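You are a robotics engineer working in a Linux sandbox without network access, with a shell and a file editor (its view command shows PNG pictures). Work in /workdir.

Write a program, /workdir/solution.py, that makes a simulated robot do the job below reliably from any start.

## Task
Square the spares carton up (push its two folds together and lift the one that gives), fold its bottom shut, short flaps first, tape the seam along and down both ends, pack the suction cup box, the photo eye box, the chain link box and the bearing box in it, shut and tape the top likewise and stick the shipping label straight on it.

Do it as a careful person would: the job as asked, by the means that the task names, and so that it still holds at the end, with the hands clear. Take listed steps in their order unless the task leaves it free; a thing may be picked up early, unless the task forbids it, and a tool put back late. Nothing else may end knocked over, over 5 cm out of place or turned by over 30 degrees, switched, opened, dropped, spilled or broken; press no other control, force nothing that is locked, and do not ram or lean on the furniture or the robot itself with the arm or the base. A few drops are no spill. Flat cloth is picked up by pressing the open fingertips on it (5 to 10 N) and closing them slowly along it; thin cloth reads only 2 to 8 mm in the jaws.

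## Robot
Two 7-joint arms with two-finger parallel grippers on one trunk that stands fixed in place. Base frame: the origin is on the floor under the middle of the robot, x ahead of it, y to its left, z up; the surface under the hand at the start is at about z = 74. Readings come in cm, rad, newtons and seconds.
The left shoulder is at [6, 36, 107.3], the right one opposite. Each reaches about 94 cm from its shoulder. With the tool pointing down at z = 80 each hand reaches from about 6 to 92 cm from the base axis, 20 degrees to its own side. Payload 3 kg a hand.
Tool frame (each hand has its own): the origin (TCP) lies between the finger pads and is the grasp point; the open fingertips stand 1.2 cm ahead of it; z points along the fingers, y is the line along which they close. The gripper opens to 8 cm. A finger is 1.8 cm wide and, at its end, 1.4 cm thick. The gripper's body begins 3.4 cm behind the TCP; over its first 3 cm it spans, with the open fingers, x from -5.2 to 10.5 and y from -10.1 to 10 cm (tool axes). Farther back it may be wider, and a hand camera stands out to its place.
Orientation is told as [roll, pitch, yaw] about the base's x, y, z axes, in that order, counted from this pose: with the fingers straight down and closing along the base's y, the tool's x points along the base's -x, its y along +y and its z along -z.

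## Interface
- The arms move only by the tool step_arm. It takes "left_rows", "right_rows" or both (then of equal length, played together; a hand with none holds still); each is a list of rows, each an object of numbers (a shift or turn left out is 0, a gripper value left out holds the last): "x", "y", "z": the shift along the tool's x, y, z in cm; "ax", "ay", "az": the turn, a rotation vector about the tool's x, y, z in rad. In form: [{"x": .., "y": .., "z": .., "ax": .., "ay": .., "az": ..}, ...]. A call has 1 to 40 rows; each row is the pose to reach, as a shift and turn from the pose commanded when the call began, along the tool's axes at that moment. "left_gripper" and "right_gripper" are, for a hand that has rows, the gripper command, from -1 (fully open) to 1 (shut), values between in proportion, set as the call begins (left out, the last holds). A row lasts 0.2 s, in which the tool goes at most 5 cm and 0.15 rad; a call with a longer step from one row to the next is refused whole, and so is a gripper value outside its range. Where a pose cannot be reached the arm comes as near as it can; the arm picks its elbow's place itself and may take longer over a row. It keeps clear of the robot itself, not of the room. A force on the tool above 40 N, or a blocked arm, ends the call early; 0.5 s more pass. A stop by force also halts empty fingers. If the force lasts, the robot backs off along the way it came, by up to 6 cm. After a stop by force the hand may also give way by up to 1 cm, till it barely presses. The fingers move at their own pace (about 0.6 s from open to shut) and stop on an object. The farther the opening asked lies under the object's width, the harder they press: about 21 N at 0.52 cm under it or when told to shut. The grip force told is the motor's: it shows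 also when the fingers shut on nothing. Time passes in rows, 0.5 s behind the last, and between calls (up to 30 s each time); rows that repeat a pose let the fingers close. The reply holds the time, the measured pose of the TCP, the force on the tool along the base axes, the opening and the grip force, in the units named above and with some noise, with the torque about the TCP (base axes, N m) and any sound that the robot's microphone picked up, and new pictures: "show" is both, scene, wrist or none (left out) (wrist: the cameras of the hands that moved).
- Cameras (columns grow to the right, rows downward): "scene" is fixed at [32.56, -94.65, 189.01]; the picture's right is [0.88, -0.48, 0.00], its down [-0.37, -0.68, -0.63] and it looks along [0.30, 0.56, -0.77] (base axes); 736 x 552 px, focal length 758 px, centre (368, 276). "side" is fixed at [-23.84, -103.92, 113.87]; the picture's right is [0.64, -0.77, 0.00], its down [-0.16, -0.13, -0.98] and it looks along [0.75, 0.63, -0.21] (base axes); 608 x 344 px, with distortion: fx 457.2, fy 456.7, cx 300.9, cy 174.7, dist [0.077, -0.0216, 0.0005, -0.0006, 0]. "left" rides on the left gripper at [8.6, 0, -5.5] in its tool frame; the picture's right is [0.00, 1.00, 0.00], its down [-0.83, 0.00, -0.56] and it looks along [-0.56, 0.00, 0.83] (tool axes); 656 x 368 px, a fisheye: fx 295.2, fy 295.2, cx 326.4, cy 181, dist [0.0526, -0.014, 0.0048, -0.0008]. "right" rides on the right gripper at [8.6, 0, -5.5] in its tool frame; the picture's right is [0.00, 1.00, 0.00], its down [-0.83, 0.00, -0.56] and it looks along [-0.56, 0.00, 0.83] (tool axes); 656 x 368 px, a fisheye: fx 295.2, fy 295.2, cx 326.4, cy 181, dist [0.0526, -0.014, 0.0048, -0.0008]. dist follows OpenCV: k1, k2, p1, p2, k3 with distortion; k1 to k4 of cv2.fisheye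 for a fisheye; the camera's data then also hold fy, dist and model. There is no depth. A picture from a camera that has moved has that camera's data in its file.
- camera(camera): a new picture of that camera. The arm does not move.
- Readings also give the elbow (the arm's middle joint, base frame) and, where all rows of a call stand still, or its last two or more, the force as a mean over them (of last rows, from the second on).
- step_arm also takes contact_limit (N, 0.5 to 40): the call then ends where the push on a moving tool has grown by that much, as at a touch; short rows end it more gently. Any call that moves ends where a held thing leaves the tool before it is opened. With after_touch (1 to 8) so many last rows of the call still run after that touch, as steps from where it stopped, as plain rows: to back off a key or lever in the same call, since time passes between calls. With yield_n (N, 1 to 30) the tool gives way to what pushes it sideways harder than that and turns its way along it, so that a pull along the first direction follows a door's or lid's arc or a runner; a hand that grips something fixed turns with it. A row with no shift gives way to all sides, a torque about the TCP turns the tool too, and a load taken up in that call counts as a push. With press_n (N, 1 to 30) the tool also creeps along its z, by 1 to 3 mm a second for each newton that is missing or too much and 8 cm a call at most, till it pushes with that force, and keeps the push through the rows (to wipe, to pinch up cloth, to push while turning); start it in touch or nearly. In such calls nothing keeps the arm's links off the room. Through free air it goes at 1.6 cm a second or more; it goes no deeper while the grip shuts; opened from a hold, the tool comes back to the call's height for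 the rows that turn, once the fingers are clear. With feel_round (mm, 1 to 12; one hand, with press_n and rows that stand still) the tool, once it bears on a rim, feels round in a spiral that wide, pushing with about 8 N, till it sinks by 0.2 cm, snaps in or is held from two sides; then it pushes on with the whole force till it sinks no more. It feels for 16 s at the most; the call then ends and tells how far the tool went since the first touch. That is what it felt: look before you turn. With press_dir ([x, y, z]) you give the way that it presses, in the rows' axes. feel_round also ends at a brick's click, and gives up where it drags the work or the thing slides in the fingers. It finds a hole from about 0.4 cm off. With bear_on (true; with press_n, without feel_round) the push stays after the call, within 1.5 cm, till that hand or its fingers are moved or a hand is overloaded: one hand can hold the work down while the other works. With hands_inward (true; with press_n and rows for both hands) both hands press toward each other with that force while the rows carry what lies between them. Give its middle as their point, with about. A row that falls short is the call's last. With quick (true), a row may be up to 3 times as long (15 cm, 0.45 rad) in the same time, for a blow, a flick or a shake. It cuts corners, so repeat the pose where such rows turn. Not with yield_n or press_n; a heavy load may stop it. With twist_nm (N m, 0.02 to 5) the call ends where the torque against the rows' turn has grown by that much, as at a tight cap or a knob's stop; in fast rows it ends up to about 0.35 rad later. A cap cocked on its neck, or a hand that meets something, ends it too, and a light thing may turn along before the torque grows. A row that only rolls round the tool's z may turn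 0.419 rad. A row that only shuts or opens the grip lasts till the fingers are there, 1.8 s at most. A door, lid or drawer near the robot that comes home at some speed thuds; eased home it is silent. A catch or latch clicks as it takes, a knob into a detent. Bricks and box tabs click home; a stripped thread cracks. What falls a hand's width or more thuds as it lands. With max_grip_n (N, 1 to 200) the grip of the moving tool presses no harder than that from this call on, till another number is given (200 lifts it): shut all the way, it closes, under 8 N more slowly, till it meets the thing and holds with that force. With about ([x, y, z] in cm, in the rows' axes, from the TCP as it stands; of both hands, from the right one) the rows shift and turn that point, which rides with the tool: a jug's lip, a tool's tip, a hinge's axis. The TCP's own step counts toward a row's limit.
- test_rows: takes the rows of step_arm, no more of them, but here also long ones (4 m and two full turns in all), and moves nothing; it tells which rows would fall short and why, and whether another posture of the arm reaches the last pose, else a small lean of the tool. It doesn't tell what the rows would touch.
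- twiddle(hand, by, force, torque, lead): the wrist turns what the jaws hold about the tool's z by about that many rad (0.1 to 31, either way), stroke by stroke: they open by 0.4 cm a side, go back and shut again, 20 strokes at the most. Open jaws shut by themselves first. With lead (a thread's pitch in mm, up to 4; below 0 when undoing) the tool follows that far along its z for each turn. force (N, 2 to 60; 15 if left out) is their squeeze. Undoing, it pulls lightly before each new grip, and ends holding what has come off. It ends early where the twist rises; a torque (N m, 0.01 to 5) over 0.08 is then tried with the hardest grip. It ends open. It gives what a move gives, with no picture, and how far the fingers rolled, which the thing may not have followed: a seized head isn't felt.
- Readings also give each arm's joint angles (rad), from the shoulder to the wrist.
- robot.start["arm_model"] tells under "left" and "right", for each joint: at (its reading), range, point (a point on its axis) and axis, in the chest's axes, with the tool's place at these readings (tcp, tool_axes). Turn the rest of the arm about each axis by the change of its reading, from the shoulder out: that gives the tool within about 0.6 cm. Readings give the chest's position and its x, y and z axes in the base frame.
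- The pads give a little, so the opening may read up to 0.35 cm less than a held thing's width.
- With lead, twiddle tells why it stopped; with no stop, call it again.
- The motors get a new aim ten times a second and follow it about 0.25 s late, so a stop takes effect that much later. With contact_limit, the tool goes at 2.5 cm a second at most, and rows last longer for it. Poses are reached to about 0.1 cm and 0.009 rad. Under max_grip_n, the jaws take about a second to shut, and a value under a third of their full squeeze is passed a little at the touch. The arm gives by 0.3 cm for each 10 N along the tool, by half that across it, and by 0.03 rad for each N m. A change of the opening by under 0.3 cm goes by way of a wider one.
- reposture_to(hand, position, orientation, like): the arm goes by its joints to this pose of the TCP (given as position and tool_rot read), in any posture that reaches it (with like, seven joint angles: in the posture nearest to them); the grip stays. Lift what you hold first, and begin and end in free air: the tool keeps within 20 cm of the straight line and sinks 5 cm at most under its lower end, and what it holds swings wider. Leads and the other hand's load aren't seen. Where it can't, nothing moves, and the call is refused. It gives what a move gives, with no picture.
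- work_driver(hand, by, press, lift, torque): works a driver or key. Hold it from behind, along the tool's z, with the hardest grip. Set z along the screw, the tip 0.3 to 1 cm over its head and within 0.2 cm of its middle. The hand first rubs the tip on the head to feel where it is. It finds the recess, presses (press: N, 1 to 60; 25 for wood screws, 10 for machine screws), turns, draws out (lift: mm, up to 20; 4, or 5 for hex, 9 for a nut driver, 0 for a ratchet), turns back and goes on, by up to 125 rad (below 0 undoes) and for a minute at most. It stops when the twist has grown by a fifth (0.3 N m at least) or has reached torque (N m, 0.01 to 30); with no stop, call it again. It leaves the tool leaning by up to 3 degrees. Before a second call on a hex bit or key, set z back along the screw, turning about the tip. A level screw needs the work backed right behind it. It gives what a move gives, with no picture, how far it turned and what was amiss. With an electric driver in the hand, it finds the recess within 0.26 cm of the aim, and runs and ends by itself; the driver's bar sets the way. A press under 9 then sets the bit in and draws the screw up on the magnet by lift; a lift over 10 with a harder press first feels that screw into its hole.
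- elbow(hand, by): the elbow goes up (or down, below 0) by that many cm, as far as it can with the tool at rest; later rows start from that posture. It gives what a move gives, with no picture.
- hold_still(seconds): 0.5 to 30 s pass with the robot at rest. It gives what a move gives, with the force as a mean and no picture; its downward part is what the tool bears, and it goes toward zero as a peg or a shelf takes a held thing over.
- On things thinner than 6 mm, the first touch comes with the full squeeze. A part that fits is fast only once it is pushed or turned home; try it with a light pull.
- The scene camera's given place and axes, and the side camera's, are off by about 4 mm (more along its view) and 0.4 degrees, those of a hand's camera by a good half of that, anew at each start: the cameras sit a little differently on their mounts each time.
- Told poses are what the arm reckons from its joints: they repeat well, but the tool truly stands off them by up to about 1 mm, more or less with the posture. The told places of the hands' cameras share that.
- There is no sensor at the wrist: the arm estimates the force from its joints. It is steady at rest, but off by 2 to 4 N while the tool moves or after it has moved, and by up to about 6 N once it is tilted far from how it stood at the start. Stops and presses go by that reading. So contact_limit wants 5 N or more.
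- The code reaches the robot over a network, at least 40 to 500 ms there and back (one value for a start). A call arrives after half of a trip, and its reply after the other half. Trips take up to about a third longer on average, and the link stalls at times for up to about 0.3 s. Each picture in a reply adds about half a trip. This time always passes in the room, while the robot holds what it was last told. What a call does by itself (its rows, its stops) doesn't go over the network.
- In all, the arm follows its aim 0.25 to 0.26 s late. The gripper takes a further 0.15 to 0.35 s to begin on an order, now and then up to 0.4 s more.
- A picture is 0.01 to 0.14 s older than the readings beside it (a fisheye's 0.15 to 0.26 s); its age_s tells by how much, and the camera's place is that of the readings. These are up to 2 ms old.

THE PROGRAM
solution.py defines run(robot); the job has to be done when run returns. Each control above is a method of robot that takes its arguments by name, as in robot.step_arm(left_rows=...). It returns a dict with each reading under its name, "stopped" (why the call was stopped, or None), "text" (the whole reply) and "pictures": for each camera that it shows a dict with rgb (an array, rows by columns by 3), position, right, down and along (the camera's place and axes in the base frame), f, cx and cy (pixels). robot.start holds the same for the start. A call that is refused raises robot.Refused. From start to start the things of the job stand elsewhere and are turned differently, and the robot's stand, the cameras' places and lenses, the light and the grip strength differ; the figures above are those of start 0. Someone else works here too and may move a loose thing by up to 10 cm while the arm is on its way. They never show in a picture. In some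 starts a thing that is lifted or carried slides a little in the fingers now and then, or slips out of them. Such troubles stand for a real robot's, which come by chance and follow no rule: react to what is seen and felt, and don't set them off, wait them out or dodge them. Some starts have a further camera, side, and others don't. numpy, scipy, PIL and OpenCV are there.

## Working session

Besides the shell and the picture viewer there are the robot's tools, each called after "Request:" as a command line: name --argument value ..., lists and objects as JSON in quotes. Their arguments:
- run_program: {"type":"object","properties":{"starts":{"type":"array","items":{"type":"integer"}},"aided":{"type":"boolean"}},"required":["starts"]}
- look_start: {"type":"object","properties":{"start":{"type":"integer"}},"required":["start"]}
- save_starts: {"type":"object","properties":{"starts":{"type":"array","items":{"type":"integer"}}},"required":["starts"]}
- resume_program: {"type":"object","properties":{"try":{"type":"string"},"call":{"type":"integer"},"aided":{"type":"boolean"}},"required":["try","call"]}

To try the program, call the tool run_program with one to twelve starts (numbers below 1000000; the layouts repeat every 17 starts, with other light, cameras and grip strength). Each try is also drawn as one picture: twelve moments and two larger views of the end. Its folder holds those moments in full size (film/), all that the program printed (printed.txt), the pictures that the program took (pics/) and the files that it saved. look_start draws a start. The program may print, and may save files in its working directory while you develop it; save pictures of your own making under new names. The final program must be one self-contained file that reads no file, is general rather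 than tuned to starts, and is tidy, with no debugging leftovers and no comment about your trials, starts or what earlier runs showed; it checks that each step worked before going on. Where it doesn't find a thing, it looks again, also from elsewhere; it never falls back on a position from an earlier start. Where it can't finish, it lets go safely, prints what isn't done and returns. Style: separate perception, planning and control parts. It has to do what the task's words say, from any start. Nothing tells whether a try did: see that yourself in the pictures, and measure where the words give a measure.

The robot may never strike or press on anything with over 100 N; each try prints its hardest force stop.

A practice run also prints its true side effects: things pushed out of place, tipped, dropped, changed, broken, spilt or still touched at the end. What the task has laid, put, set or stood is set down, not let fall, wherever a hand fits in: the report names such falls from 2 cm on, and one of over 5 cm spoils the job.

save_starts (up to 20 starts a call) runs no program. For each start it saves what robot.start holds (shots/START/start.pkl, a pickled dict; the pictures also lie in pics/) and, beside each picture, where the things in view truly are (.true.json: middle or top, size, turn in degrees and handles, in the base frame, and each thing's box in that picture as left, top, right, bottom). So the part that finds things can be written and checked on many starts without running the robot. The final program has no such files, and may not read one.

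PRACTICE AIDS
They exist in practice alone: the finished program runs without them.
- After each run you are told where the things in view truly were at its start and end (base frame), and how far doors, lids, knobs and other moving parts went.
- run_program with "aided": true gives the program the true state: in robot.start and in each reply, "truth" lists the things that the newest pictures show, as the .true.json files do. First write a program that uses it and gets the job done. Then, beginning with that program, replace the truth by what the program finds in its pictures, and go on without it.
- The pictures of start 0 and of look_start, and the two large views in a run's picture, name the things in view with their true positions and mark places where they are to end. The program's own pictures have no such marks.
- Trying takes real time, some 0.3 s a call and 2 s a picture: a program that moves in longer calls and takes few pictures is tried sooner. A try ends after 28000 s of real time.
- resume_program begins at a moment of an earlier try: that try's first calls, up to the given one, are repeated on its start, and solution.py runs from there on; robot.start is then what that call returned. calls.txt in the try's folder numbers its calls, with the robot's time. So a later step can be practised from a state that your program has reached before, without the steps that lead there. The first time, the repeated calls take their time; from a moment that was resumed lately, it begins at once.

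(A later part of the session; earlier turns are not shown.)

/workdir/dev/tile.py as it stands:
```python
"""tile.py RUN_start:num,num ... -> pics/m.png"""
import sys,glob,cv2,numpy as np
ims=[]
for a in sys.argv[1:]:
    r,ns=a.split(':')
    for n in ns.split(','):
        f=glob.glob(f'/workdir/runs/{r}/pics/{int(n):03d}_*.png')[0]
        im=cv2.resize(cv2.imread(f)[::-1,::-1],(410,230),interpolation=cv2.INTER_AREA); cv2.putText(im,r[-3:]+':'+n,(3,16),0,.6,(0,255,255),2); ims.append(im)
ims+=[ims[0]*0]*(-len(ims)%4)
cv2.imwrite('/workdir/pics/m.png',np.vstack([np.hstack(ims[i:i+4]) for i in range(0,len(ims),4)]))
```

View /workdir/pics/m.png

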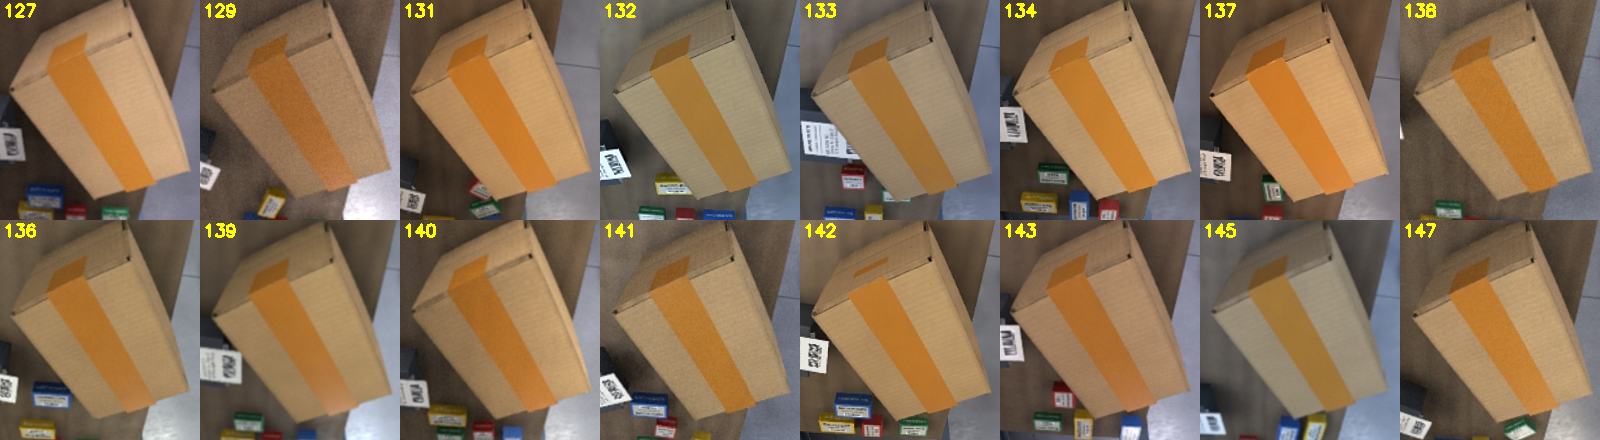

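View /workdir/pics/m2.png

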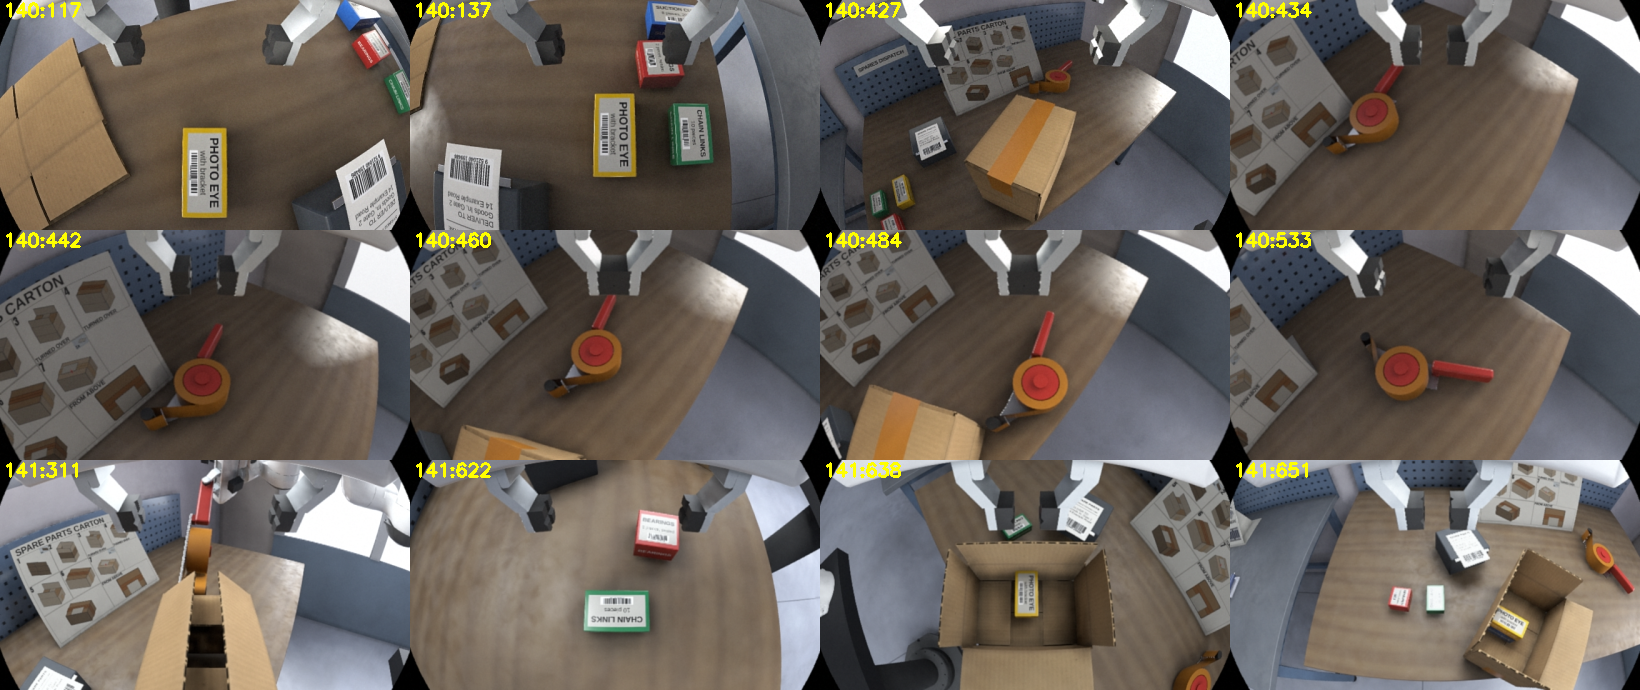

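```bash
cd /workdir && ls runs/072_start142/pics/*.png | xargs -n1 basename | sort -n | sed 's/_left.png/L/;s/_right.png/R/;s/_scene.png/S/;s/_side.png/D/' | tr '\n' ' '; ls runs/072_start142/film; grep -n "def is_taped" -A22 src/5b_finding.py
```

```text
000L 000R 000S 000D 006L 011L 017L 022R 025R 030R 038R 046L 065L 075L 093L 104R 121R 130L 147L 158R 174R 183L 200L 204R 214L 215R 221L 222R 239L 240R 245R 261L 262R 273L 274R 293L 294R 302L 303R 316L 317R 327L 328R 348L 349R 355L 356R 366L 367R 373R 377R 401L 407L 490L 491R 496R 501R 506L 507R 512R 516R 540L 546L 628L 629R 634R 638R 646L 647R 663L 664R 673L 674R 690L 691R 698L 699R 715L 716R 723L 735R 737L 746L 753L 765R 767L 775L 785L 798R 800L 808L 816L 829R 831L 839L 848L 849R 861L 862R 872L 873R 892L 893R 898L 899R 910L 911R 916R 920R 942L 949L 1036L 1037R 1042R 1046R 1053L 1054R 1064L 1065R 1068L 1075L 1091R 1105R 1123R 00_0s.png
01_73s.png
02_121s.png
03_200s.png
04_318s.png
05_491s.png
06_691s.png
07_905s.png
08_1129s.png
09_1395s.png
10_1722s.png
11_2052s.png
154:def is_taped(pictures, carton):
155-    return carton.flaps == SHUT and np.greater(tape_cover(pictures, carton), (0.7, 0.87, 0.7)).all()
156-
157-
158-def find_flat_carton(pictures, bench):
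159-    guesses = [Carton.lying(x, y, 0) for x, y, _ in likely_places(pictures, bench.grid(1.0), CARD, 10.0, 3)]
160-    guesses = [searched(nearest_views(pictures, guess, ()), guess, 15, 60, 1.5) for guess in guesses]
161-    return best_fit(pictures, guesses, 1.6, 6, least=(0.2, -1))
162-
163-
164-def find_bench(pictures):
165-    def edge(start, end, direction, places):
166-        line = pieces_of(np.linspace((*start, BENCH_Z), (*end, BENCH_Z), 60)) + places[0] * np.array(direction)
167-        shifts = np.outer(places - places[0], direction)
168-        return places[np.argmax(sum(seen.nearness(0.3, shifts).sum(1) for seen in sightings(pictures, line, ())))]
169-
170-    return Bench(edge((0, -70), (0, 20), (1, 0, 0), np.arange(48, 64, 0.25)),
171-                 edge((60, 0), (105, 0), (0, 1, 0), np.arange(15, 60, 0.25)))
172-
173-
174-def find_world(pictures):
175-    world = World(find_bench(pictures))
176-    world.carton = find_flat_carton(pictures, world.bench)
```

```bash
cd /workdir && python3 dev/tile.py 072_start142:506,507,628,629
```

```text
(no output)
```

View /workdir/pics/m.png

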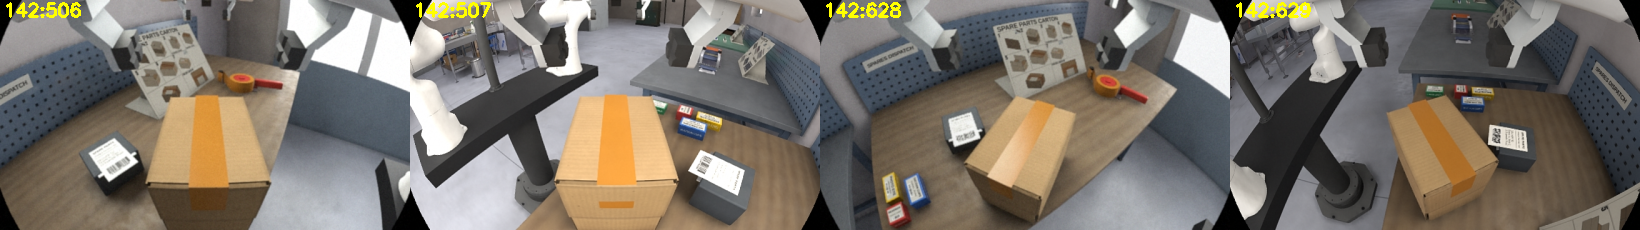

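```bash
cd /workdir && cat dev/fuzz.sh dev/fuzzout.sh
```

```text
cd /workdir; export OMP_NUM_THREADS=1 XFILE=dev/x_fuzz.py
nice python3 dev/dry.py $(seq $1 2 $2) > /tmp/fa.txt 2>&1 & nice python3 dev/dry.py $(seq $(($1+1)) 2 $2) > /tmp/fb.txt 2>&1; wait
cat /tmp/fa.txt /tmp/fb.txt | cut -c1-200 | uniq | tr '\n' '~' | sed -e 's/~DONE clock \([0-9]*\)[^~]*cpu \([0-9]*\)[^~]*/ ok \1 c\2/g' -e 's/== start//g' -e 's/\(ok [0-9]* c[0-9]*\)~/\1;/g' | tr '~' '\n'
```

```bash
cd /workdir && bash dev/fuzzout.sh | cut -c1-700 | tail -25; cp /tmp/fa.txt /tmp/fa_old.txt; cp /tmp/fb.txt /tmp/fb_old.txt; cut -c1-220 dev/x_fuzz.py | head -40; (nohup bash dev/fuzz.sh 500 547 >/dev/null 2>&1 &)
```

```text
 100 ok 1304 c73; 102 ok 1345 c136; 104 ok 1400 c194; 106 ok 1293 c251; 108 ok 1380 c309; 110 ok 1208 c359; 112 ok 1402 c434; 114
    !! back_off:2290 m0.04(lq4) err14.8 dq0.20 apart37.5 links22.5
  [1162] TROUBLE s9 the bearing box does not get into the carton < pack:2487  [69.  8. 91.] [ 64. -30. 113.]
FAILED clock 1172 calls 790 pics 109 real 70 cpu 503 MB 111
 117 ok 1411 c80; 119 ok 1347 c147; 121 ok 1348 c215;
"""XFILE for dry.py: random layouts, moved boxes and slips"""
_world_of=world_of; BASE=[_world_of(i) for i in range(17)]
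def world_of(seed):
    global RNG,MOVE,SEEN
    RNG=r=np.random.default_rng(seed); left=r.uniform(27,48); w=World(Bench(54,left)); MOVE=[r.integers(0,8)]; SEEN=set()
    def free(t,room=1.2): return clearance(balls_of(t.blocks()),w.blocks())>room and w.bench.to_edge(balls_of(t.blocks())).min()>0
    for name in ('carton','gun','feeder'):
        while True:
            b=BASE[r.integers(17)]; t=getattr(b,name).moved(r.uniform(-1.5,1.5),left-b.bench.left+r.uniform(-2,2),r.uniform(-5,5))
            if not w.things() or free(t): setattr(w,name,t); break
    for s in SPARES:
        while True:
            b=BASE[r.integers(17)]; p=b.boxes[SPARES[r.integers(4)]].pose.p+r.uniform(-2,2,3)
            t=Box(at(p[0],p[1]+left-b.bench.left,74+s.size[2]/2,rz(r.uniform(-180,180))),s.size,s.paint)
            if free(t): w.boxes[s]=t; break
    return w
def _free(s,t): return clearance(balls_of(t.blocks()),TRUE.blocks(without=[TRUE.carton,TRUE.boxes[s]])+JOB.world.carton.blocks())>0.3 and TRUE.bench.to_edge(t.pose.p)>3
_play2=Arms.play
def play(self,step):
    name=(NAMES.get(id(step)) or '').split(':')[0]; l=step.waypoints[-1].load
    if isinstance(l,Box):
        s=[s for s in SPARES if s.paint==l.paint][0]; (h,),=[step.waypoints[-1].poses()]
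        if name=='pinch':
            MOVE[0]-=1
            for _ in range(20*(MOVE[0]==-1)):
                t=TRUE.boxes[s].moved(*RNG.uniform(5,10)*rz(RNG.uniform(0,360))[:2,0])
                if _free(s,t): TRUE.boxes[s]=t; self.emptied(h); raise Trouble('quiet')
        if name=='carrying_box' and RNG.random()<.15:
            k=RNG.integers(len(step.waypoints)); t=l.over_bench(step.waypoints[k].load.pose).moved(yaw=RNG.normal()*10)
            if _free(s,t): _play2(self,step._replace(waypoints=step.waypoints[:k+1])); TRUE.boxes[s]=t; self.emptied(h); raise Trouble('quiet')
    elif JOB.world and 'box' not in name and name not in ('pinch','','back_off','travel','remember','reposture'):
        others={s.name[:2]:TRUE.boxes[s] for s in JOB.world.boxes}
        if 'label' not in name: others['feeder']=TRUE.feeder
        if JOB.world.gun and 'gun' not in name: others['gun']=TRUE.gun
        for n,t in others.items():
            c=min(clearance(room_taken(w),t.blocks()) for w in keyframes([step]))
            if c<0.3 and (name,n) not in SEEN: SEEN.add((name,n)); _print(f'  NEAR s{STEP} {name} {n} {c:.1f} {brief(t)}',flush=True)
    _play2(self,step)
Arms.play=play
_note2=Job.note
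```

Request:
run_program --starts '[135,144,146,148,151,155,152,150]'

```text
start 135: the program ran to its end; ended at 1894 s after 902 calls; force stops 0; side effects: none; picture: runs/073_start135/film.png
truly, at the start (base frame, cm): spares carton middle [70.6, -14.9, 74.2], turned -71.0 degrees; suction cup box middle [63.6, 6.4, 75.8], turned 101.0 degrees; spares carton inside top [66.4, -16.3, 81.8], turned -71.0 degrees; photo eye box middle [74.2, 13.7, 75.5], turned -53.0 degrees; chain link box middle [85.7, 22.3, 75.3], turned 9.0 degrees; bearing box middle [76.6, 32.5, 75.7], turned -7.0 degrees; shipping label middle [89.5, 8.7, 81.5], turned -121.0 degrees; spares carton front bottom flap middle [62.2, -17.7, 74.2], turned to 0.0 degrees (shut 90.0, open 0.0); spares carton back bottom flap middle [67.0, -31.9, 75.1], turned to 0.0 degrees (shut 90.0, open 0.0); spares carton left bottom flap middle [61.5, -14.3, 74.8], turned to 0.0 degrees (shut 90.0, open 0.0); spares carton right bottom flap middle [68.5, -35.1, 74.4], turned to -0.0 degrees (shut 90.0, open 0.0); spares carton left wall middle [69.5, -11.6, 74.8], turned to 2.0 degrees (shut 90.0, open 0.0); spares carton back wall middle [75.4, -29.1, 75.1], turned to 178.0 degrees (shut 90.0, open 0.0); spares carton right wall middle [76.6, -32.4, 74.4], turned to 2.0 degrees (shut 90.0, open 0.0)
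truly, at the end (base frame, cm): spares carton middle [73.9, -29.6, 79.2], turned -80.0 degrees; suction cup box middle [69.4, -30.2, 76.1], turned -170.0 degrees; spares carton inside top [66.4, -30.9, 74.8], turned -80.0 degrees; photo eye box middle [69.1, -30.5, 79.4], turned 9.0 degrees; chain link box middle [61.4, -31.7, 75.6], turned 100.0 degrees; bearing box middle [61.7, -31.6, 78.6], turned 9.0 degrees; shipping label middle [69.6, -29.9, 84.5], turned -171.0 degrees; spares carton right top flap middle [67.6, -38.2, 83.9], turned to 89.9 degrees (shut 90.0, open 0.0); spares carton back top flap middle [62.6, -31.6, 84.3], turned to 90.2 degrees (shut 90.0, open 0.0); spares carton right wall middle [68.2, -41.9, 79.2], turned to 89.8 degrees (shut 90.0, open 0.0); spares carton back wall middle [58.8, -32.2, 79.2], turned to 90.2 degrees (shut 90.0, open 0.0); spares carton front top flap middle [70.2, -30.3, 84.3], turned to 90.3 degrees (shut 90.0, open 0.0); spares carton right bottom flap middle [67.6, -38.2, 74.5], turned to 89.7 degrees (shut 90.0, open 0.0); spares carton left top flap middle [65.1, -23.7, 83.9], turned to 89.9 degrees (shut 90.0, open 0.0); spares carton back bottom flap middle [62.6, -31.6, 74.2], turned to 90.0 degrees (shut 90.0, open 0.0)
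truly, parts that move: spares carton front bottom flap turns from 90 (shut) to 0 (open) degrees: 0 at the start, -1.2 to 90.3 on the way, 90 at the end; spares carton back bottom flap turns from 90 (shut) to 0 (open) degrees: 0 at the start, -9.7 to 90.3 on the way, 90 at the end; spares carton left bottom flap turns from 90 (shut) to 0 (open) degrees: 0 at the start, -4.6 to 119.4 on the way, 89.7 at the end; spares carton right bottom flap turns from 90 (shut) to 0 (open) degrees: -0 at the start, -5.2 to 120.1 on the way, 89.7 at the end; spares carton left wall turns from 90 (shut) to 0 (open) degrees: 2 at the start, 2 to 135 on the way, 89.8 at the end; spares carton back wall turns from 90 (shut) to 0 (open) degrees: 178 at the start, 45 to 178 on the way, 90.2 at the end; spares carton right wall turns from 90 (shut) to 0 (open) degrees: 2 at the start, 2 to 135 on the way, 89.8 at the end; spares carton left top flap turns from 90 (shut) to 0 (open) degrees: 0 at the start, -5 to 115.4 on the way, 89.9 at the end
Trying again: the left hand does not hold what it should

start 144: the program ran to its end; ended at 1701 s after 859 calls; force stops 0; side effects: none; picture: runs/073_start144/film.png
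truly, at the start (base frame, cm): spares carton middle [72.5, -29.5, 74.2], turned -90.0 degrees; suction cup box middle [63.6, -14.7, 75.8], turned 179.0 degrees; spares carton inside top [68.0, -29.5, 81.8], turned -90.0 degrees; photo eye box middle [59.1, 1.8, 75.5], turned -64.0 degrees; chain link box middle [73.4, -11.4, 75.3], turned 48.0 degrees; bearing box middle [74.5, -2.9, 75.7], turned -14.0 degrees; shipping label middle [86.5, -4.0, 81.5], turned -90.0 degrees; spares carton back bottom flap middle [63.6, -44.5, 75.1], turned to 0.0 degrees (shut 90.0, open 0.0); spares carton right bottom flap middle [64.0, -48.0, 74.4], turned to -0.0 degrees (shut 90.0, open 0.0); spares carton front bottom flap middle [63.6, -29.5, 74.2], turned to 0.0 degrees (shut 90.0, open 0.0); spares carton back wall middle [72.5, -44.5, 75.1], turned to 178.0 degrees (shut 90.0, open 0.0); spares carton right wall middle [72.5, -48.0, 74.4], turned to 2.0 degrees (shut 90.0, open 0.0); spares carton left bottom flap middle [64.0, -26.0, 74.8], turned to 0.0 degrees (shut 90.0, open 0.0); spares carton left wall middle [72.5, -26.0, 74.8], turned to 2.0 degrees (shut 90.0, open 0.0); spares carton back top flap middle [81.4, -44.5, 75.1], turned to 0.0 degrees (shut 90.0, open 0.0); spares carton right top flap middle [81.0, -48.0, 74.4], turned to -0.0 degrees (shut 90.0, open 0.0)
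truly, at the end (base frame, cm): suction cup box middle [66.5, -34.4, 76.1], turned -170.0 degrees; spares carton inside top [63.3, -34.9, 74.8], turned -80.0 degrees; photo eye box middle [66.1, -34.4, 79.4], turned 10.0 degrees; chain link box middle [58.3, -35.8, 75.6], turned 101.0 degrees; bearing box middle [58.6, -35.7, 78.6], turned 10.0 degrees; shipping label middle [66.6, -33.9, 84.5], turned -170.0 degrees; spares carton right top flap middle [64.5, -42.2, 83.9], turned to 89.9 degrees (shut 90.0, open 0.0); spares carton back top flap middle [59.5, -35.6, 84.3], turned to 90.1 degrees (shut 90.0, open 0.0); spares carton right wall middle [65.2, -46.0, 79.2], turned to 89.9 degrees (shut 90.0, open 0.0); spares carton front top flap middle [67.1, -34.3, 84.3], turned to 90.2 degrees (shut 90.0, open 0.0); spares carton back wall middle [55.7, -36.2, 79.2], turned to 90.1 degrees (shut 90.0, open 0.0); spares carton left top flap middle [62.0, -27.7, 83.9], turned to 89.9 degrees (shut 90.0, open 0.0); spares carton right bottom flap middle [64.5, -42.2, 74.5], turned to 89.7 degrees (shut 90.0, open 0.0); spares carton back bottom flap middle [59.5, -35.6, 74.2], turned to 90.0 degrees (shut 90.0, open 0.0); red tape gun middle [75.6, -70.5, 76.9], turned 11.0 degrees; spares carton front bottom flap middle [67.1, -34.3, 74.2], turned to 90.0 degrees (shut 90.0, open 0.0)
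truly, parts that move: spares carton back bottom flap turns from 90 (shut) to 0 (open) degrees: 0 at the start, -10 to 90.3 on the way, 90 at the end; spares carton right bottom flap turns from 90 (shut) to 0 (open) degrees: -0 at the start, -5.2 to 121.2 on the way, 89.7 at the end; spares carton front bottom flap turns from 90 (shut) to 0 (open) degrees: 0 at the start, -1.1 to 90.3 on the way, 90 at the end; spares carton back wall turns from 90 (shut) to 0 (open) degrees: 178 at the start, 45 to 178 on the way, 90.1 at the end; spares carton right wall turns from 90 (shut) to 0 (open) degrees: 2 at the start, 2 to 135 on the way, 89.9 at the end; spares carton left bottom flap turns from 90 (shut) to 0 (open) degrees: 0 at the start, -4.6 to 117.8 on the way, 89.7 at the end; spares carton left wall turns from 90 (shut) to 0 (open) degrees: 2 at the start, 2 to 135 on the way, 89.9 at the end; spares carton back top flap turns from 90 (shut) to 0 (open) degrees: 0 at the start, -136.5 to 90.3 on the way, 90.1 at the end

start 146: the program ran to its end; ended at 1966 s after 1034 calls; force stops 1, the hardest at 40 N; side effects: none; picture: runs/073_start146/film.png
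truly, at the start (base frame, cm): spares carton middle [69.0, -26.5, 74.2], turned -84.0 degrees; suction cup box middle [70.6, -3.1, 75.8], turned -108.0 degrees; spares carton inside top [64.6, -27.0, 81.8], turned -84.0 degrees; photo eye box middle [73.4, 20.1, 75.5], turned -110.0 degrees; chain link box middle [91.0, -12.3, 75.3], turned 51.0 degrees; bearing box middle [58.4, -9.2, 75.7], turned -30.0 degrees; shipping label middle [89.5, 3.2, 81.5], turned -117.0 degrees; spares carton back bottom flap middle [61.8, -42.3, 75.1], turned to 0.0 degrees (shut 90.0, open 0.0); spares carton right bottom flap middle [62.5, -45.8, 74.4], turned to -0.0 degrees (shut 90.0, open 0.0); spares carton front bottom flap middle [60.2, -27.4, 74.2], turned to 0.0 degrees (shut 90.0, open 0.0); spares carton left bottom flap middle [60.2, -23.9, 74.8], turned to 0.0 degrees (shut 90.0, open 0.0); spares carton back wall middle [70.6, -41.4, 75.1], turned to 178.0 degrees (shut 90.0, open 0.0); spares carton right wall middle [71.0, -44.9, 74.4], turned to 2.0 degrees (shut 90.0, open 0.0); spares carton left wall middle [68.7, -23.0, 74.8], turned to 2.0 degrees (shut 90.0, open 0.0); spares carton back top flap middle [79.5, -40.4, 75.1], turned to 0.0 degrees (shut 90.0, open 0.0); spares carton front top flap middle [77.9, -25.5, 74.2], turned to 0.0 degrees (shut 90.0, open 0.0)
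truly, at the end (base frame, cm): spares carton middle [70.7, -33.5, 79.2], turned -80.0 degrees; suction cup box middle [66.2, -34.3, 76.1], turned 10.0 degrees; spares carton inside top [63.2, -34.9, 74.8], turned -80.0 degrees; photo eye box middle [66.0, -34.3, 79.4], turned 10.0 degrees; chain link box middle [58.0, -35.7, 75.6], turned 100.0 degrees; bearing box middle [58.5, -35.6, 78.6], turned 10.0 degrees; shipping label middle [66.4, -33.9, 84.5], turned -170.0 degrees; spares carton right top flap middle [64.4, -42.1, 83.9], turned to 89.9 degrees (shut 90.0, open 0.0); spares carton back top flap middle [59.3, -35.6, 84.3], turned to 90.1 degrees (shut 90.0, open 0.0); spares carton right wall middle [65.1, -45.9, 79.2], turned to 89.8 degrees (shut 90.0, open 0.0); spares carton front top flap middle [67.0, -34.2, 84.3], turned to 90.2 degrees (shut 90.0, open 0.0); spares carton back wall middle [55.6, -36.3, 79.2], turned to 90.2 degrees (shut 90.0, open 0.0); spares carton left top flap middle [61.9, -27.6, 83.9], turned to 89.9 degrees (shut 90.0, open 0.0); spares carton right bottom flap middle [64.4, -42.1, 74.5], turned to 89.7 degrees (shut 90.0, open 0.0); spares carton back bottom flap middle [59.3, -35.6, 74.2], turned to 90.0 degrees (shut 90.0, open 0.0); red tape gun middle [78.7, -64.7, 76.9], turned 8.0 degrees
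truly, parts that move: spares carton back bottom flap turns from 90 (shut) to 0 (open) degrees: 0 at the start, -10.3 to 90.3 on the way, 90 at the end; spares carton right bottom flap turns from 90 (shut) to 0 (open) degrees: -0 at the start, -4.9 to 122.1 on the way, 89.7 at the end; spares carton front bottom flap turns from 90 (shut) to 0 (open) degrees: 0 at the start, -0.6 to 90.3 on the way, 90 at the end; spares carton left bottom flap turns from 90 (shut) to 0 (open) degrees: 0 at the start, -4.4 to 117.5 on the way, 89.7 at the end; spares carton back wall turns from 90 (shut) to 0 (open) degrees: 178 at the start, 45 to 178 on the way, 90.2 at the end; spares carton right wall turns from 90 (shut) to 0 (open) degrees: 2 at the start, 2 to 135 on the way, 89.8 at the end; spares carton left wall turns from 90 (shut) to 0 (open) degrees: 2 at the start, 2 to 135 on the way, 89.8 at the end; spares carton back top flap turns from 90 (shut) to 0 (open) degrees: 0 at the start, -137.4 to 90.3 on the way, 90.1 at the end
Trying again: the left hand does not hold what it should
Trying again: the right hand has lost what it held
Trying again: the left hand has lost what it held
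Trying again: stopped in row 7 (left hand): the force on the tool passed its limit at 40 N (the readings are from after the stop); the commanded pose is now the measured one
Trying again: the right hand has lost what it held

start 148: the program ran to its end; ended at 1853 s after 849 calls; force stops 0; side effects: none; picture: runs/073_start148/film.png
truly, at the start (base frame, cm): spares carton middle [69.3, -21.0, 74.2], turned -80.0 degrees; suction cup box middle [65.7, -3.1, 75.8], turned -90.0 degrees; spares carton inside top [64.9, -21.7, 81.8], turned -80.0 degrees; photo eye box middle [78.6, 3.0, 75.5], turned -105.0 degrees; chain link box middle [69.3, 21.4, 75.3], turned 32.0 degrees; bearing box middle [69.9, 12.5, 75.7], turned -33.0 degrees; shipping label middle [88.7, 11.7, 81.5], turned -107.0 degrees; spares carton left bottom flap middle [60.4, -18.9, 74.8], turned to 0.0 degrees (shut 90.0, open 0.0); spares carton front bottom flap middle [60.6, -22.5, 74.2], turned to 0.0 degrees (shut 90.0, open 0.0); spares carton back bottom flap middle [63.1, -37.2, 75.1], turned to 0.0 degrees (shut 90.0, open 0.0); spares carton left wall middle [68.8, -17.5, 74.8], turned to 2.0 degrees (shut 90.0, open 0.0); spares carton right bottom flap middle [64.0, -40.6, 74.4], turned to -0.0 degrees (shut 90.0, open 0.0); spares carton back wall middle [71.8, -35.8, 75.1], turned to 178.0 degrees (shut 90.0, open 0.0); spares carton right wall middle [72.4, -39.3, 74.4], turned to 2.0 degrees (shut 90.0, open 0.0); spares carton left top flap middle [77.1, -16.1, 74.8], turned to 0.0 degrees (shut 90.0, open 0.0); spares carton front top flap middle [78.1, -19.5, 74.2], turned to 0.0 degrees (shut 90.0, open 0.0)
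truly, at the end (base frame, cm): spares carton middle [70.2, -0.7, 79.2], turned -33.0 degrees; suction cup box middle [67.8, -4.5, 76.2], turned 57.0 degrees; spares carton inside top [66.0, -7.1, 74.8], turned -33.0 degrees; photo eye box middle [67.5, -4.7, 79.5], turned -123.0 degrees; chain link box middle [63.2, -11.5, 75.6], turned 147.0 degrees; bearing box middle [63.4, -11.2, 78.6], turned -33.0 degrees; shipping label middle [88.7, 11.7, 81.5], turned -107.0 degrees
truly, parts that move: spares carton left bottom flap turns from 90 (shut) to 0 (open) degrees: 0 at the start, -5 to 118.1 on the way, 89.7 at the end; spares carton front bottom flap turns from 90 (shut) to 0 (open) degrees: 0 at the start, -1.5 to 90.3 on the way, 90 at the end; spares carton back bottom flap turns from 90 (shut) to 0 (open) degrees: 0 at the start, -9.5 to 90.3 on the way, 90 at the end; spares carton left wall turns from 90 (shut) to 0 (open) degrees: 2 at the start, 2 to 135 on the way, 89.8 at the end; spares carton right bottom flap turns from 90 (shut) to 0 (open) degrees: -0 at the start, -4.6 to 119.7 on the way, 89.7 at the end; spares carton back wall turns from 90 (shut) to 0 (open) degrees: 178 at the start, 45 to 178 on the way, 90.2 at the end; spares carton right wall turns from 90 (shut) to 0 (open) degrees: 2 at the start, 2 to 135 on the way, 89.8 at the end; spares carton left top flap turns from 90 (shut) to 0 (open) degrees: 0 at the start, -4.7 to 114.2 on the way, 86.9 at the end
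Trying again: the right hand does not hold what it should
Trying again: the right hand does not hold what it should
Trying again: the right hand has lost what it held
Stopped: the tape gun lies where it cannot be taken. Not done: taping the top, sticking the label on.

start 151: the program ran to its end; ended at 2544 s after 1140 calls; force stops 0; side effects: none; picture: runs/073_start151/film.png
truly, at the start (base frame, cm): spares carton middle [72.5, -34.5, 74.2], turned -90.0 degrees; suction cup box middle [61.5, -14.0, 75.8], turned -87.0 degrees; spares carton inside top [68.0, -34.5, 81.8], turned -90.0 degrees; photo eye box middle [77.0, -3.1, 75.5], turned 131.0 degrees; chain link box middle [90.2, -25.6, 75.3], turned -20.0 degrees; bearing box middle [76.6, -16.6, 75.7], turned 97.0 degrees; shipping label middle [86.5, -9.0, 81.5], turned -90.0 degrees; spares carton front bottom flap middle [63.6, -34.5, 74.2], turned to 0.0 degrees (shut 90.0, open 0.0); spares carton left bottom flap middle [64.0, -31.0, 74.8], turned to 0.0 degrees (shut 90.0, open 0.0); spares carton back bottom flap middle [63.6, -49.5, 75.1], turned to 0.0 degrees (shut 90.0, open 0.0); spares carton right bottom flap middle [64.0, -53.0, 74.4], turned to -0.0 degrees (shut 90.0, open 0.0); spares carton left wall middle [72.5, -31.0, 74.8], turned to 2.0 degrees (shut 90.0, open 0.0); spares carton back wall middle [72.5, -49.5, 75.1], turned to 178.0 degrees (shut 90.0, open 0.0); spares carton right wall middle [72.5, -53.0, 74.4], turned to 2.0 degrees (shut 90.0, open 0.0); spares carton left top flap middle [81.0, -31.0, 74.8], turned to 0.0 degrees (shut 90.0, open 0.0); spares carton front top flap middle [81.4, -34.5, 74.2], turned to 0.0 degrees (shut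 90.0, open 0.0)
truly, at the end (base frame, cm): spares carton middle [70.8, -33.7, 79.2], turned -80.0 degrees; suction cup box middle [66.4, -34.5, 76.1], turned 9.0 degrees; spares carton inside top [63.3, -35.0, 74.8], turned -80.0 degrees; photo eye box middle [66.0, -34.6, 79.4], turned -170.0 degrees; chain link box middle [58.2, -35.8, 75.6], turned 100.0 degrees; bearing box middle [58.7, -35.8, 78.6], turned -170.0 degrees; shipping label middle [66.6, -34.0, 84.5], turned -170.0 degrees; spares carton right top flap middle [64.5, -42.2, 83.9], turned to 89.9 degrees (shut 90.0, open 0.0); spares carton back top flap middle [59.5, -35.7, 84.3], turned to 90.1 degrees (shut 90.0, open 0.0); spares carton right wall middle [65.2, -46.0, 79.2], turned to 89.8 degrees (shut 90.0, open 0.0); spares carton front top flap middle [67.1, -34.3, 84.3], turned to 90.2 degrees (shut 90.0, open 0.0); spares carton back wall middle [55.7, -36.3, 79.2], turned to 90.2 degrees (shut 90.0, open 0.0); spares carton left top flap middle [62.0, -27.7, 83.9], turned to 89.9 degrees (shut 90.0, open 0.0); spares carton right bottom flap middle [64.5, -42.2, 74.5], turned to 89.7 degrees (shut 90.0, open 0.0); spares carton back bottom flap middle [59.5, -35.7, 74.2], turned to 90.0 degrees (shut 90.0, open 0.0); spares carton front bottom flap middle [67.1, -34.3, 74.2], turned to 90.0 degrees (shut 90.0, open 0.0)
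truly, parts that move: spares carton front bottom flap turns from 90 (shut) to 0 (open) degrees: 0 at the start, -1.5 to 90.3 on the way, 90 at the end; spares carton left bottom flap turns from 90 (shut) to 0 (open) degrees: 0 at the start, -4.3 to 119.8 on the way, 89.7 at the end; spares carton back bottom flap turns from 90 (shut) to 0 (open) degrees: 0 at the start, -10 to 90.3 on the way, 90 at the end; spares carton right bottom flap turns from 90 (shut) to 0 (open) degrees: -0 at the start, -5.4 to 120.3 on the way, 89.7 at the end; spares carton left wall turns from 90 (shut) to 0 (open) degrees: 2 at the start, 2 to 135 on the way, 89.8 at the end; spares carton back wall turns from 90 (shut) to 0 (open) degrees: 178 at the start, 45 to 178 on the way, 90.2 at the end; spares carton right wall turns from 90 (shut) to 0 (open) degrees: 2 at the start, 2 to 135 on the way, 89.8 at the end; spares carton left top flap turns from 90 (shut) to 0 (open) degrees: 0 at the start, -5.1 to 113.6 on the way, 89.9 at the end
Trying again: nothing is felt where the carton should be
Trying again: the left hand has lost what it held
Trying again: the right hand has lost what it held

start 155: the program ran to its end; ended at 1939 s after 852 calls; force stops 0; side effects: none; picture: runs/073_start155/film.png
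truly, at the start (base frame, cm): spares carton middle [73.5, -22.5, 74.2], turned -78.0 degrees; suction cup box middle [62.0, -3.5, 75.8], turned -5.0 degrees; spares carton inside top [69.1, -23.4, 81.8], turned -78.0 degrees; photo eye box middle [69.1, 6.0, 75.5], turned -162.0 degrees; chain link box middle [78.8, -4.2, 75.3], turned -15.0 degrees; bearing box middle [83.1, 5.0, 75.7], turned -12.0 degrees; shipping label middle [90.8, -9.4, 81.5], turned -88.0 degrees; spares carton back bottom flap middle [67.9, -39.0, 75.1], turned to 0.0 degrees (shut 90.0, open 0.0); spares carton right bottom flap middle [69.0, -42.4, 74.4], turned to -0.0 degrees (shut 90.0, open 0.0); spares carton front bottom flap middle [64.8, -24.4, 74.2], turned to 0.0 degrees (shut 90.0, open 0.0); spares carton left bottom flap middle [64.5, -20.8, 74.8], turned to 0.0 degrees (shut 90.0, open 0.0); spares carton back wall middle [76.6, -37.2, 75.1], turned to 178.0 degrees (shut 90.0, open 0.0); spares carton right wall middle [77.3, -40.6, 74.4], turned to 2.0 degrees (shut 90.0, open 0.0); spares carton left wall middle [72.8, -19.1, 74.8], turned to 2.0 degrees (shut 90.0, open 0.0); spares carton back top flap middle [85.3, -35.3, 75.1], turned to 0.0 degrees (shut 90.0, open 0.0); spares carton front top flap middle [82.2, -20.7, 74.2], turned to 0.0 degrees (shut 90.0, open 0.0)
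truly, at the end (base frame, cm): spares carton middle [68.2, -25.5, 79.2], turned -80.0 degrees; suction cup box middle [63.7, -26.2, 76.1], turned 9.0 degrees; spares carton inside top [60.6, -26.8, 74.8], turned -80.0 degrees; photo eye box middle [63.5, -26.2, 79.4], turned -170.0 degrees; chain link box middle [56.0, -27.6, 75.6], turned 100.0 degrees; bearing box middle [56.0, -27.5, 78.6], turned 10.0 degrees; shipping label middle [64.1, -26.7, 84.5], turned 10.0 degrees; spares carton right top flap middle [61.9, -34.1, 83.9], turned to 89.9 degrees (shut 90.0, open 0.0); spares carton right wall middle [62.5, -37.9, 79.2], turned to 89.9 degrees (shut 90.0, open 0.0); spares carton back top flap middle [56.8, -27.5, 84.3], turned to 90.1 degrees (shut 90.0, open 0.0); spares carton front top flap middle [64.4, -26.2, 84.3], turned to 90.2 degrees (shut 90.0, open 0.0); spares carton back wall middle [53.0, -28.2, 79.2], turned to 90.1 degrees (shut 90.0, open 0.0); spares carton right bottom flap middle [61.9, -34.1, 74.5], turned to 89.7 degrees (shut 90.0, open 0.0); red tape gun middle [77.5, -65.7, 76.9], turned 15.0 degrees
truly, parts that move: spares carton back bottom flap turns from 90 (shut) to 0 (open) degrees: 0 at the start, -9.7 to 90.3 on the way, 90 at the end; spares carton right bottom flap turns from 90 (shut) to 0 (open) degrees: -0 at the start, -4.7 to 120.5 on the way, 89.7 at the end; spares carton front bottom flap turns from 90 (shut) to 0 (open) degrees: 0 at the start, -1.5 to 90.3 on the way, 90 at the end; spares carton left bottom flap turns from 90 (shut) to 0 (open) degrees: 0 at the start, -5.4 to 119.7 on the way, 89.7 at the end; spares carton back wall turns from 90 (shut) to 0 (open) degrees: 178 at the start, 45 to 178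 on the way, 90.1 at the end; spares carton right wall turns from 90 (shut) to 0 (open) degrees: 2 at the start, 2 to 135 on the way, 89.9 at the end; spares carton left wall turns from 90 (shut) to 0 (open) degrees: 2 at the start, 2 to 135 on the way, 89.9 at the end; spares carton back top flap turns from 90 (shut) to 0 (open) degrees: 0 at the start, -136.8 to 90.3 on the way, 90.1 at the end

start 152: the program ran to its end; ended at 1715 s after 875 calls; force stops 0; side effects: none; picture: runs/073_start152/film.png
truly, at the start (base frame, cm): spares carton middle [70.6, -14.9, 74.2], turned -71.0 degrees; suction cup box middle [63.6, 6.4, 75.8], turned 101.0 degrees; spares carton inside top [66.4, -16.3, 81.8], turned -71.0 degrees; photo eye box middle [74.2, 13.7, 75.5], turned -53.0 degrees; chain link box middle [85.7, 22.3, 75.3], turned 9.0 degrees; bearing box middle [76.6, 32.5, 75.7], turned -7.0 degrees; shipping label middle [89.5, 8.7, 81.5], turned -121.0 degrees; spares carton left bottom flap middle [61.5, -14.3, 74.8], turned to 0.0 degrees (shut 90.0, open 0.0); spares carton front bottom flap middle [62.2, -17.7, 74.2], turned to 0.0 degrees (shut 90.0, open 0.0); spares carton back bottom flap middle [67.0, -31.9, 75.1], turned to 0.0 degrees (shut 90.0, open 0.0); spares carton left wall middle [69.5, -11.6, 74.8], turned to 2.0 degrees (shut 90.0, open 0.0); spares carton right bottom flap middle [68.5, -35.1, 74.4], turned to -0.0 degrees (shut 90.0, open 0.0); spares carton back wall middle [75.4, -29.1, 75.1], turned to 178.0 degrees (shut 90.0, open 0.0); spares carton right wall middle [76.6, -32.4, 74.4], turned to 2.0 degrees (shut 90.0, open 0.0); spares carton left top flap middle [77.5, -8.8, 74.8], turned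 to 0.0 degrees (shut 90.0, open 0.0); spares carton front top flap middle [79.0, -12.0, 74.2], turned to 0.0 degrees (shut 90.0, open 0.0)
truly, at the end (base frame, cm): spares carton middle [73.8, -29.7, 79.2], turned -80.0 degrees; suction cup box middle [69.4, -30.4, 76.1], turned -170.0 degrees; spares carton inside top [66.3, -31.0, 74.8], turned -80.0 degrees; photo eye box middle [69.1, -30.5, 79.4], turned 10.0 degrees; chain link box middle [61.5, -31.8, 75.6], turned 100.0 degrees; bearing box middle [61.5, -31.8, 78.6], turned 10.0 degrees; shipping label middle [69.5, -30.0, 84.5], turned -170.0 degrees; spares carton right top flap middle [67.5, -38.3, 83.9], turned to 89.9 degrees (shut 90.0, open 0.0); spares carton back top flap middle [62.5, -31.7, 84.3], turned to 90.1 degrees (shut 90.0, open 0.0); spares carton right wall middle [68.2, -42.1, 79.2], turned to 89.9 degrees (shut 90.0, open 0.0); spares carton back wall middle [58.7, -32.3, 79.2], turned to 90.1 degrees (shut 90.0, open 0.0); spares carton front top flap middle [70.1, -30.4, 84.3], turned to 90.2 degrees (shut 90.0, open 0.0); spares carton right bottom flap middle [67.5, -38.3, 74.5], turned to 89.7 degrees (shut 90.0, open 0.0); spares carton left top flap middle [65.0, -23.8, 83.9], turned to 89.9 degrees (shut 90.0, open 0.0); spares carton back bottom flap middle [62.5, -31.7, 74.2], turned to 90.0 degrees (shut 90.0, open 0.0)
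truly, parts that move: spares carton left bottom flap turns from 90 (shut) to 0 (open) degrees: 0 at the start, -5.2 to 118.7 on the way, 89.7 at the end; spares carton front bottom flap turns from 90 (shut) to 0 (open) degrees: 0 at the start, -1.5 to 90.3 on the way, 90 at the end; spares carton back bottom flap turns from 90 (shut) to 0 (open) degrees: 0 at the start, -9.5 to 90.3 on the way, 90 at the end; spares carton left wall turns from 90 (shut) to 0 (open) degrees: 2 at the start, 2 to 135 on the way, 89.9 at the end; spares carton right bottom flap turns from 90 (shut) to 0 (open) degrees: -0 at the start, -4.8 to 120.1 on the way, 89.7 at the end; spares carton back wall turns from 90 (shut) to 0 (open) degrees: 178 at the start, 45 to 178 on the way, 90.1 at the end; spares carton right wall turns from 90 (shut) to 0 (open) degrees: 2 at the start, 2 to 135 on the way, 89.9 at the end; spares carton left top flap turns from 90 (shut) to 0 (open) degrees: 0 at the start, -5.2 to 115.5 on the way, 89.9 at the end
Trying again: the left hand does not hold what it should

start 150: the program ran to its end; ended at 1772 s after 916 calls; force stops 0; side effects: none; picture: runs/073_start150/film.png
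truly, at the start (base frame, cm): spares carton middle [69.1, -33.9, 74.2], turned -76.0 degrees; suction cup box middle [72.3, 6.8, 75.8], turned 14.0 degrees; spares carton inside top [64.8, -35.0, 81.8], turned -76.0 degrees; photo eye box middle [66.6, -3.7, 75.5], turned -66.0 degrees; chain link box middle [65.8, 14.9, 75.3], turned 3.0 degrees; bearing box middle [68.0, -14.0, 75.7], turned -126.0 degrees; shipping label middle [77.9, -5.8, 81.5], turned -94.0 degrees; label feeder middle [80.5, -6.0, 77.7], turned -94.0 degrees; spares carton back bottom flap middle [64.2, -50.6, 75.1], turned to 0.0 degrees (shut 90.0, open 0.0); spares carton front bottom flap middle [60.5, -36.1, 74.2], turned to 0.0 degrees (shut 90.0, open 0.0); spares carton left bottom flap middle [60.0, -32.6, 74.8], turned to 0.0 degrees (shut 90.0, open 0.0); spares carton right bottom flap middle [65.5, -53.9, 74.4], turned to -0.0 degrees (shut 90.0, open 0.0); spares carton back wall middle [72.8, -48.4, 75.1], turned to 178.0 degrees (shut 90.0, open 0.0); spares carton left wall middle [68.2, -30.5, 74.8], turned to 2.0 degrees (shut 90.0, open 0.0); spares carton right wall middle [73.7, -51.8, 74.4], turned to 2.0 degrees (shut 90.0, open 0.0); spares carton left top flap middle [76.4, -28.4, 74.8], turned to 0.0 degrees (shut 90.0, open 0.0)
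truly, at the end (base frame, cm): spares carton middle [71.0, -33.7, 79.2], turned -80.0 degrees; suction cup box middle [66.5, -34.4, 76.1], turned 11.0 degrees; spares carton inside top [63.4, -35.0, 74.8], turned -80.0 degrees; photo eye box middle [66.0, -34.5, 79.4], turned 10.0 degrees; chain link box middle [58.4, -35.8, 75.6], turned 99.0 degrees; bearing box middle [58.6, -35.8, 78.6], turned -80.0 degrees; shipping label middle [66.6, -33.9, 84.5], turned -171.0 degrees; spares carton right top flap middle [64.7, -42.2, 83.9], turned to 89.9 degrees (shut 90.0, open 0.0); spares carton back top flap middle [59.6, -35.6, 84.3], turned to 90.2 degrees (shut 90.0, open 0.0); spares carton right wall middle [65.3, -46.0, 79.2], turned to 89.9 degrees (shut 90.0, open 0.0); spares carton front top flap middle [67.2, -34.3, 84.3], turned to 90.2 degrees (shut 90.0, open 0.0); spares carton back wall middle [55.8, -36.3, 79.2], turned to 90.1 degrees (shut 90.0, open 0.0); spares carton left top flap middle [62.2, -27.7, 83.9], turned to 89.9 degrees (shut 90.0, open 0.0); spares carton right bottom flap middle [64.7, -42.2, 74.5], turned to 89.7 degrees (shut 90.0, open 0.0); spares carton back bottom flap middle [59.6, -35.6, 74.2], turned to 90.0 degrees (shut 90.0, open 0.0); spares carton front bottom flap middle [67.2, -34.3, 74.2], turned to 90.0 degrees (shut 90.0, open 0.0)
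truly, parts that move: spares carton back bottom flap turns from 90 (shut) to 0 (open) degrees: 0 at the start, -9.9 to 90.3 on the way, 90 at the end; spares carton front bottom flap turns from 90 (shut) to 0 (open) degrees: 0 at the start, -1.5 to 90.3 on the way, 90 at the end; spares carton left bottom flap turns from 90 (shut) to 0 (open) degrees: 0 at the start, -4.8 to 117.1 on the way, 89.7 at the end; spares carton right bottom flap turns from 90 (shut) to 0 (open) degrees: -0 at the start, -4.5 to 120.4 on the way, 89.7 at the end; spares carton back wall turns from 90 (shut) to 0 (open) degrees: 178 at the start, 45 to 178 on the way, 90.1 at the end; spares carton left wall turns from 90 (shut) to 0 (open) degrees: 2 at the start, 2 to 135 on the way, 89.9 at the end; spares carton right wall turns from 90 (shut) to 0 (open) degrees: 2 at the start, 2 to 135 on the way, 89.9 at the end; spares carton left top flap turns from 90 (shut) to 0 (open) degrees: 0 at the start, -4.9 to 115.6 on the way, 89.9 at the end
Trying again: the left hand does not hold what it should
```

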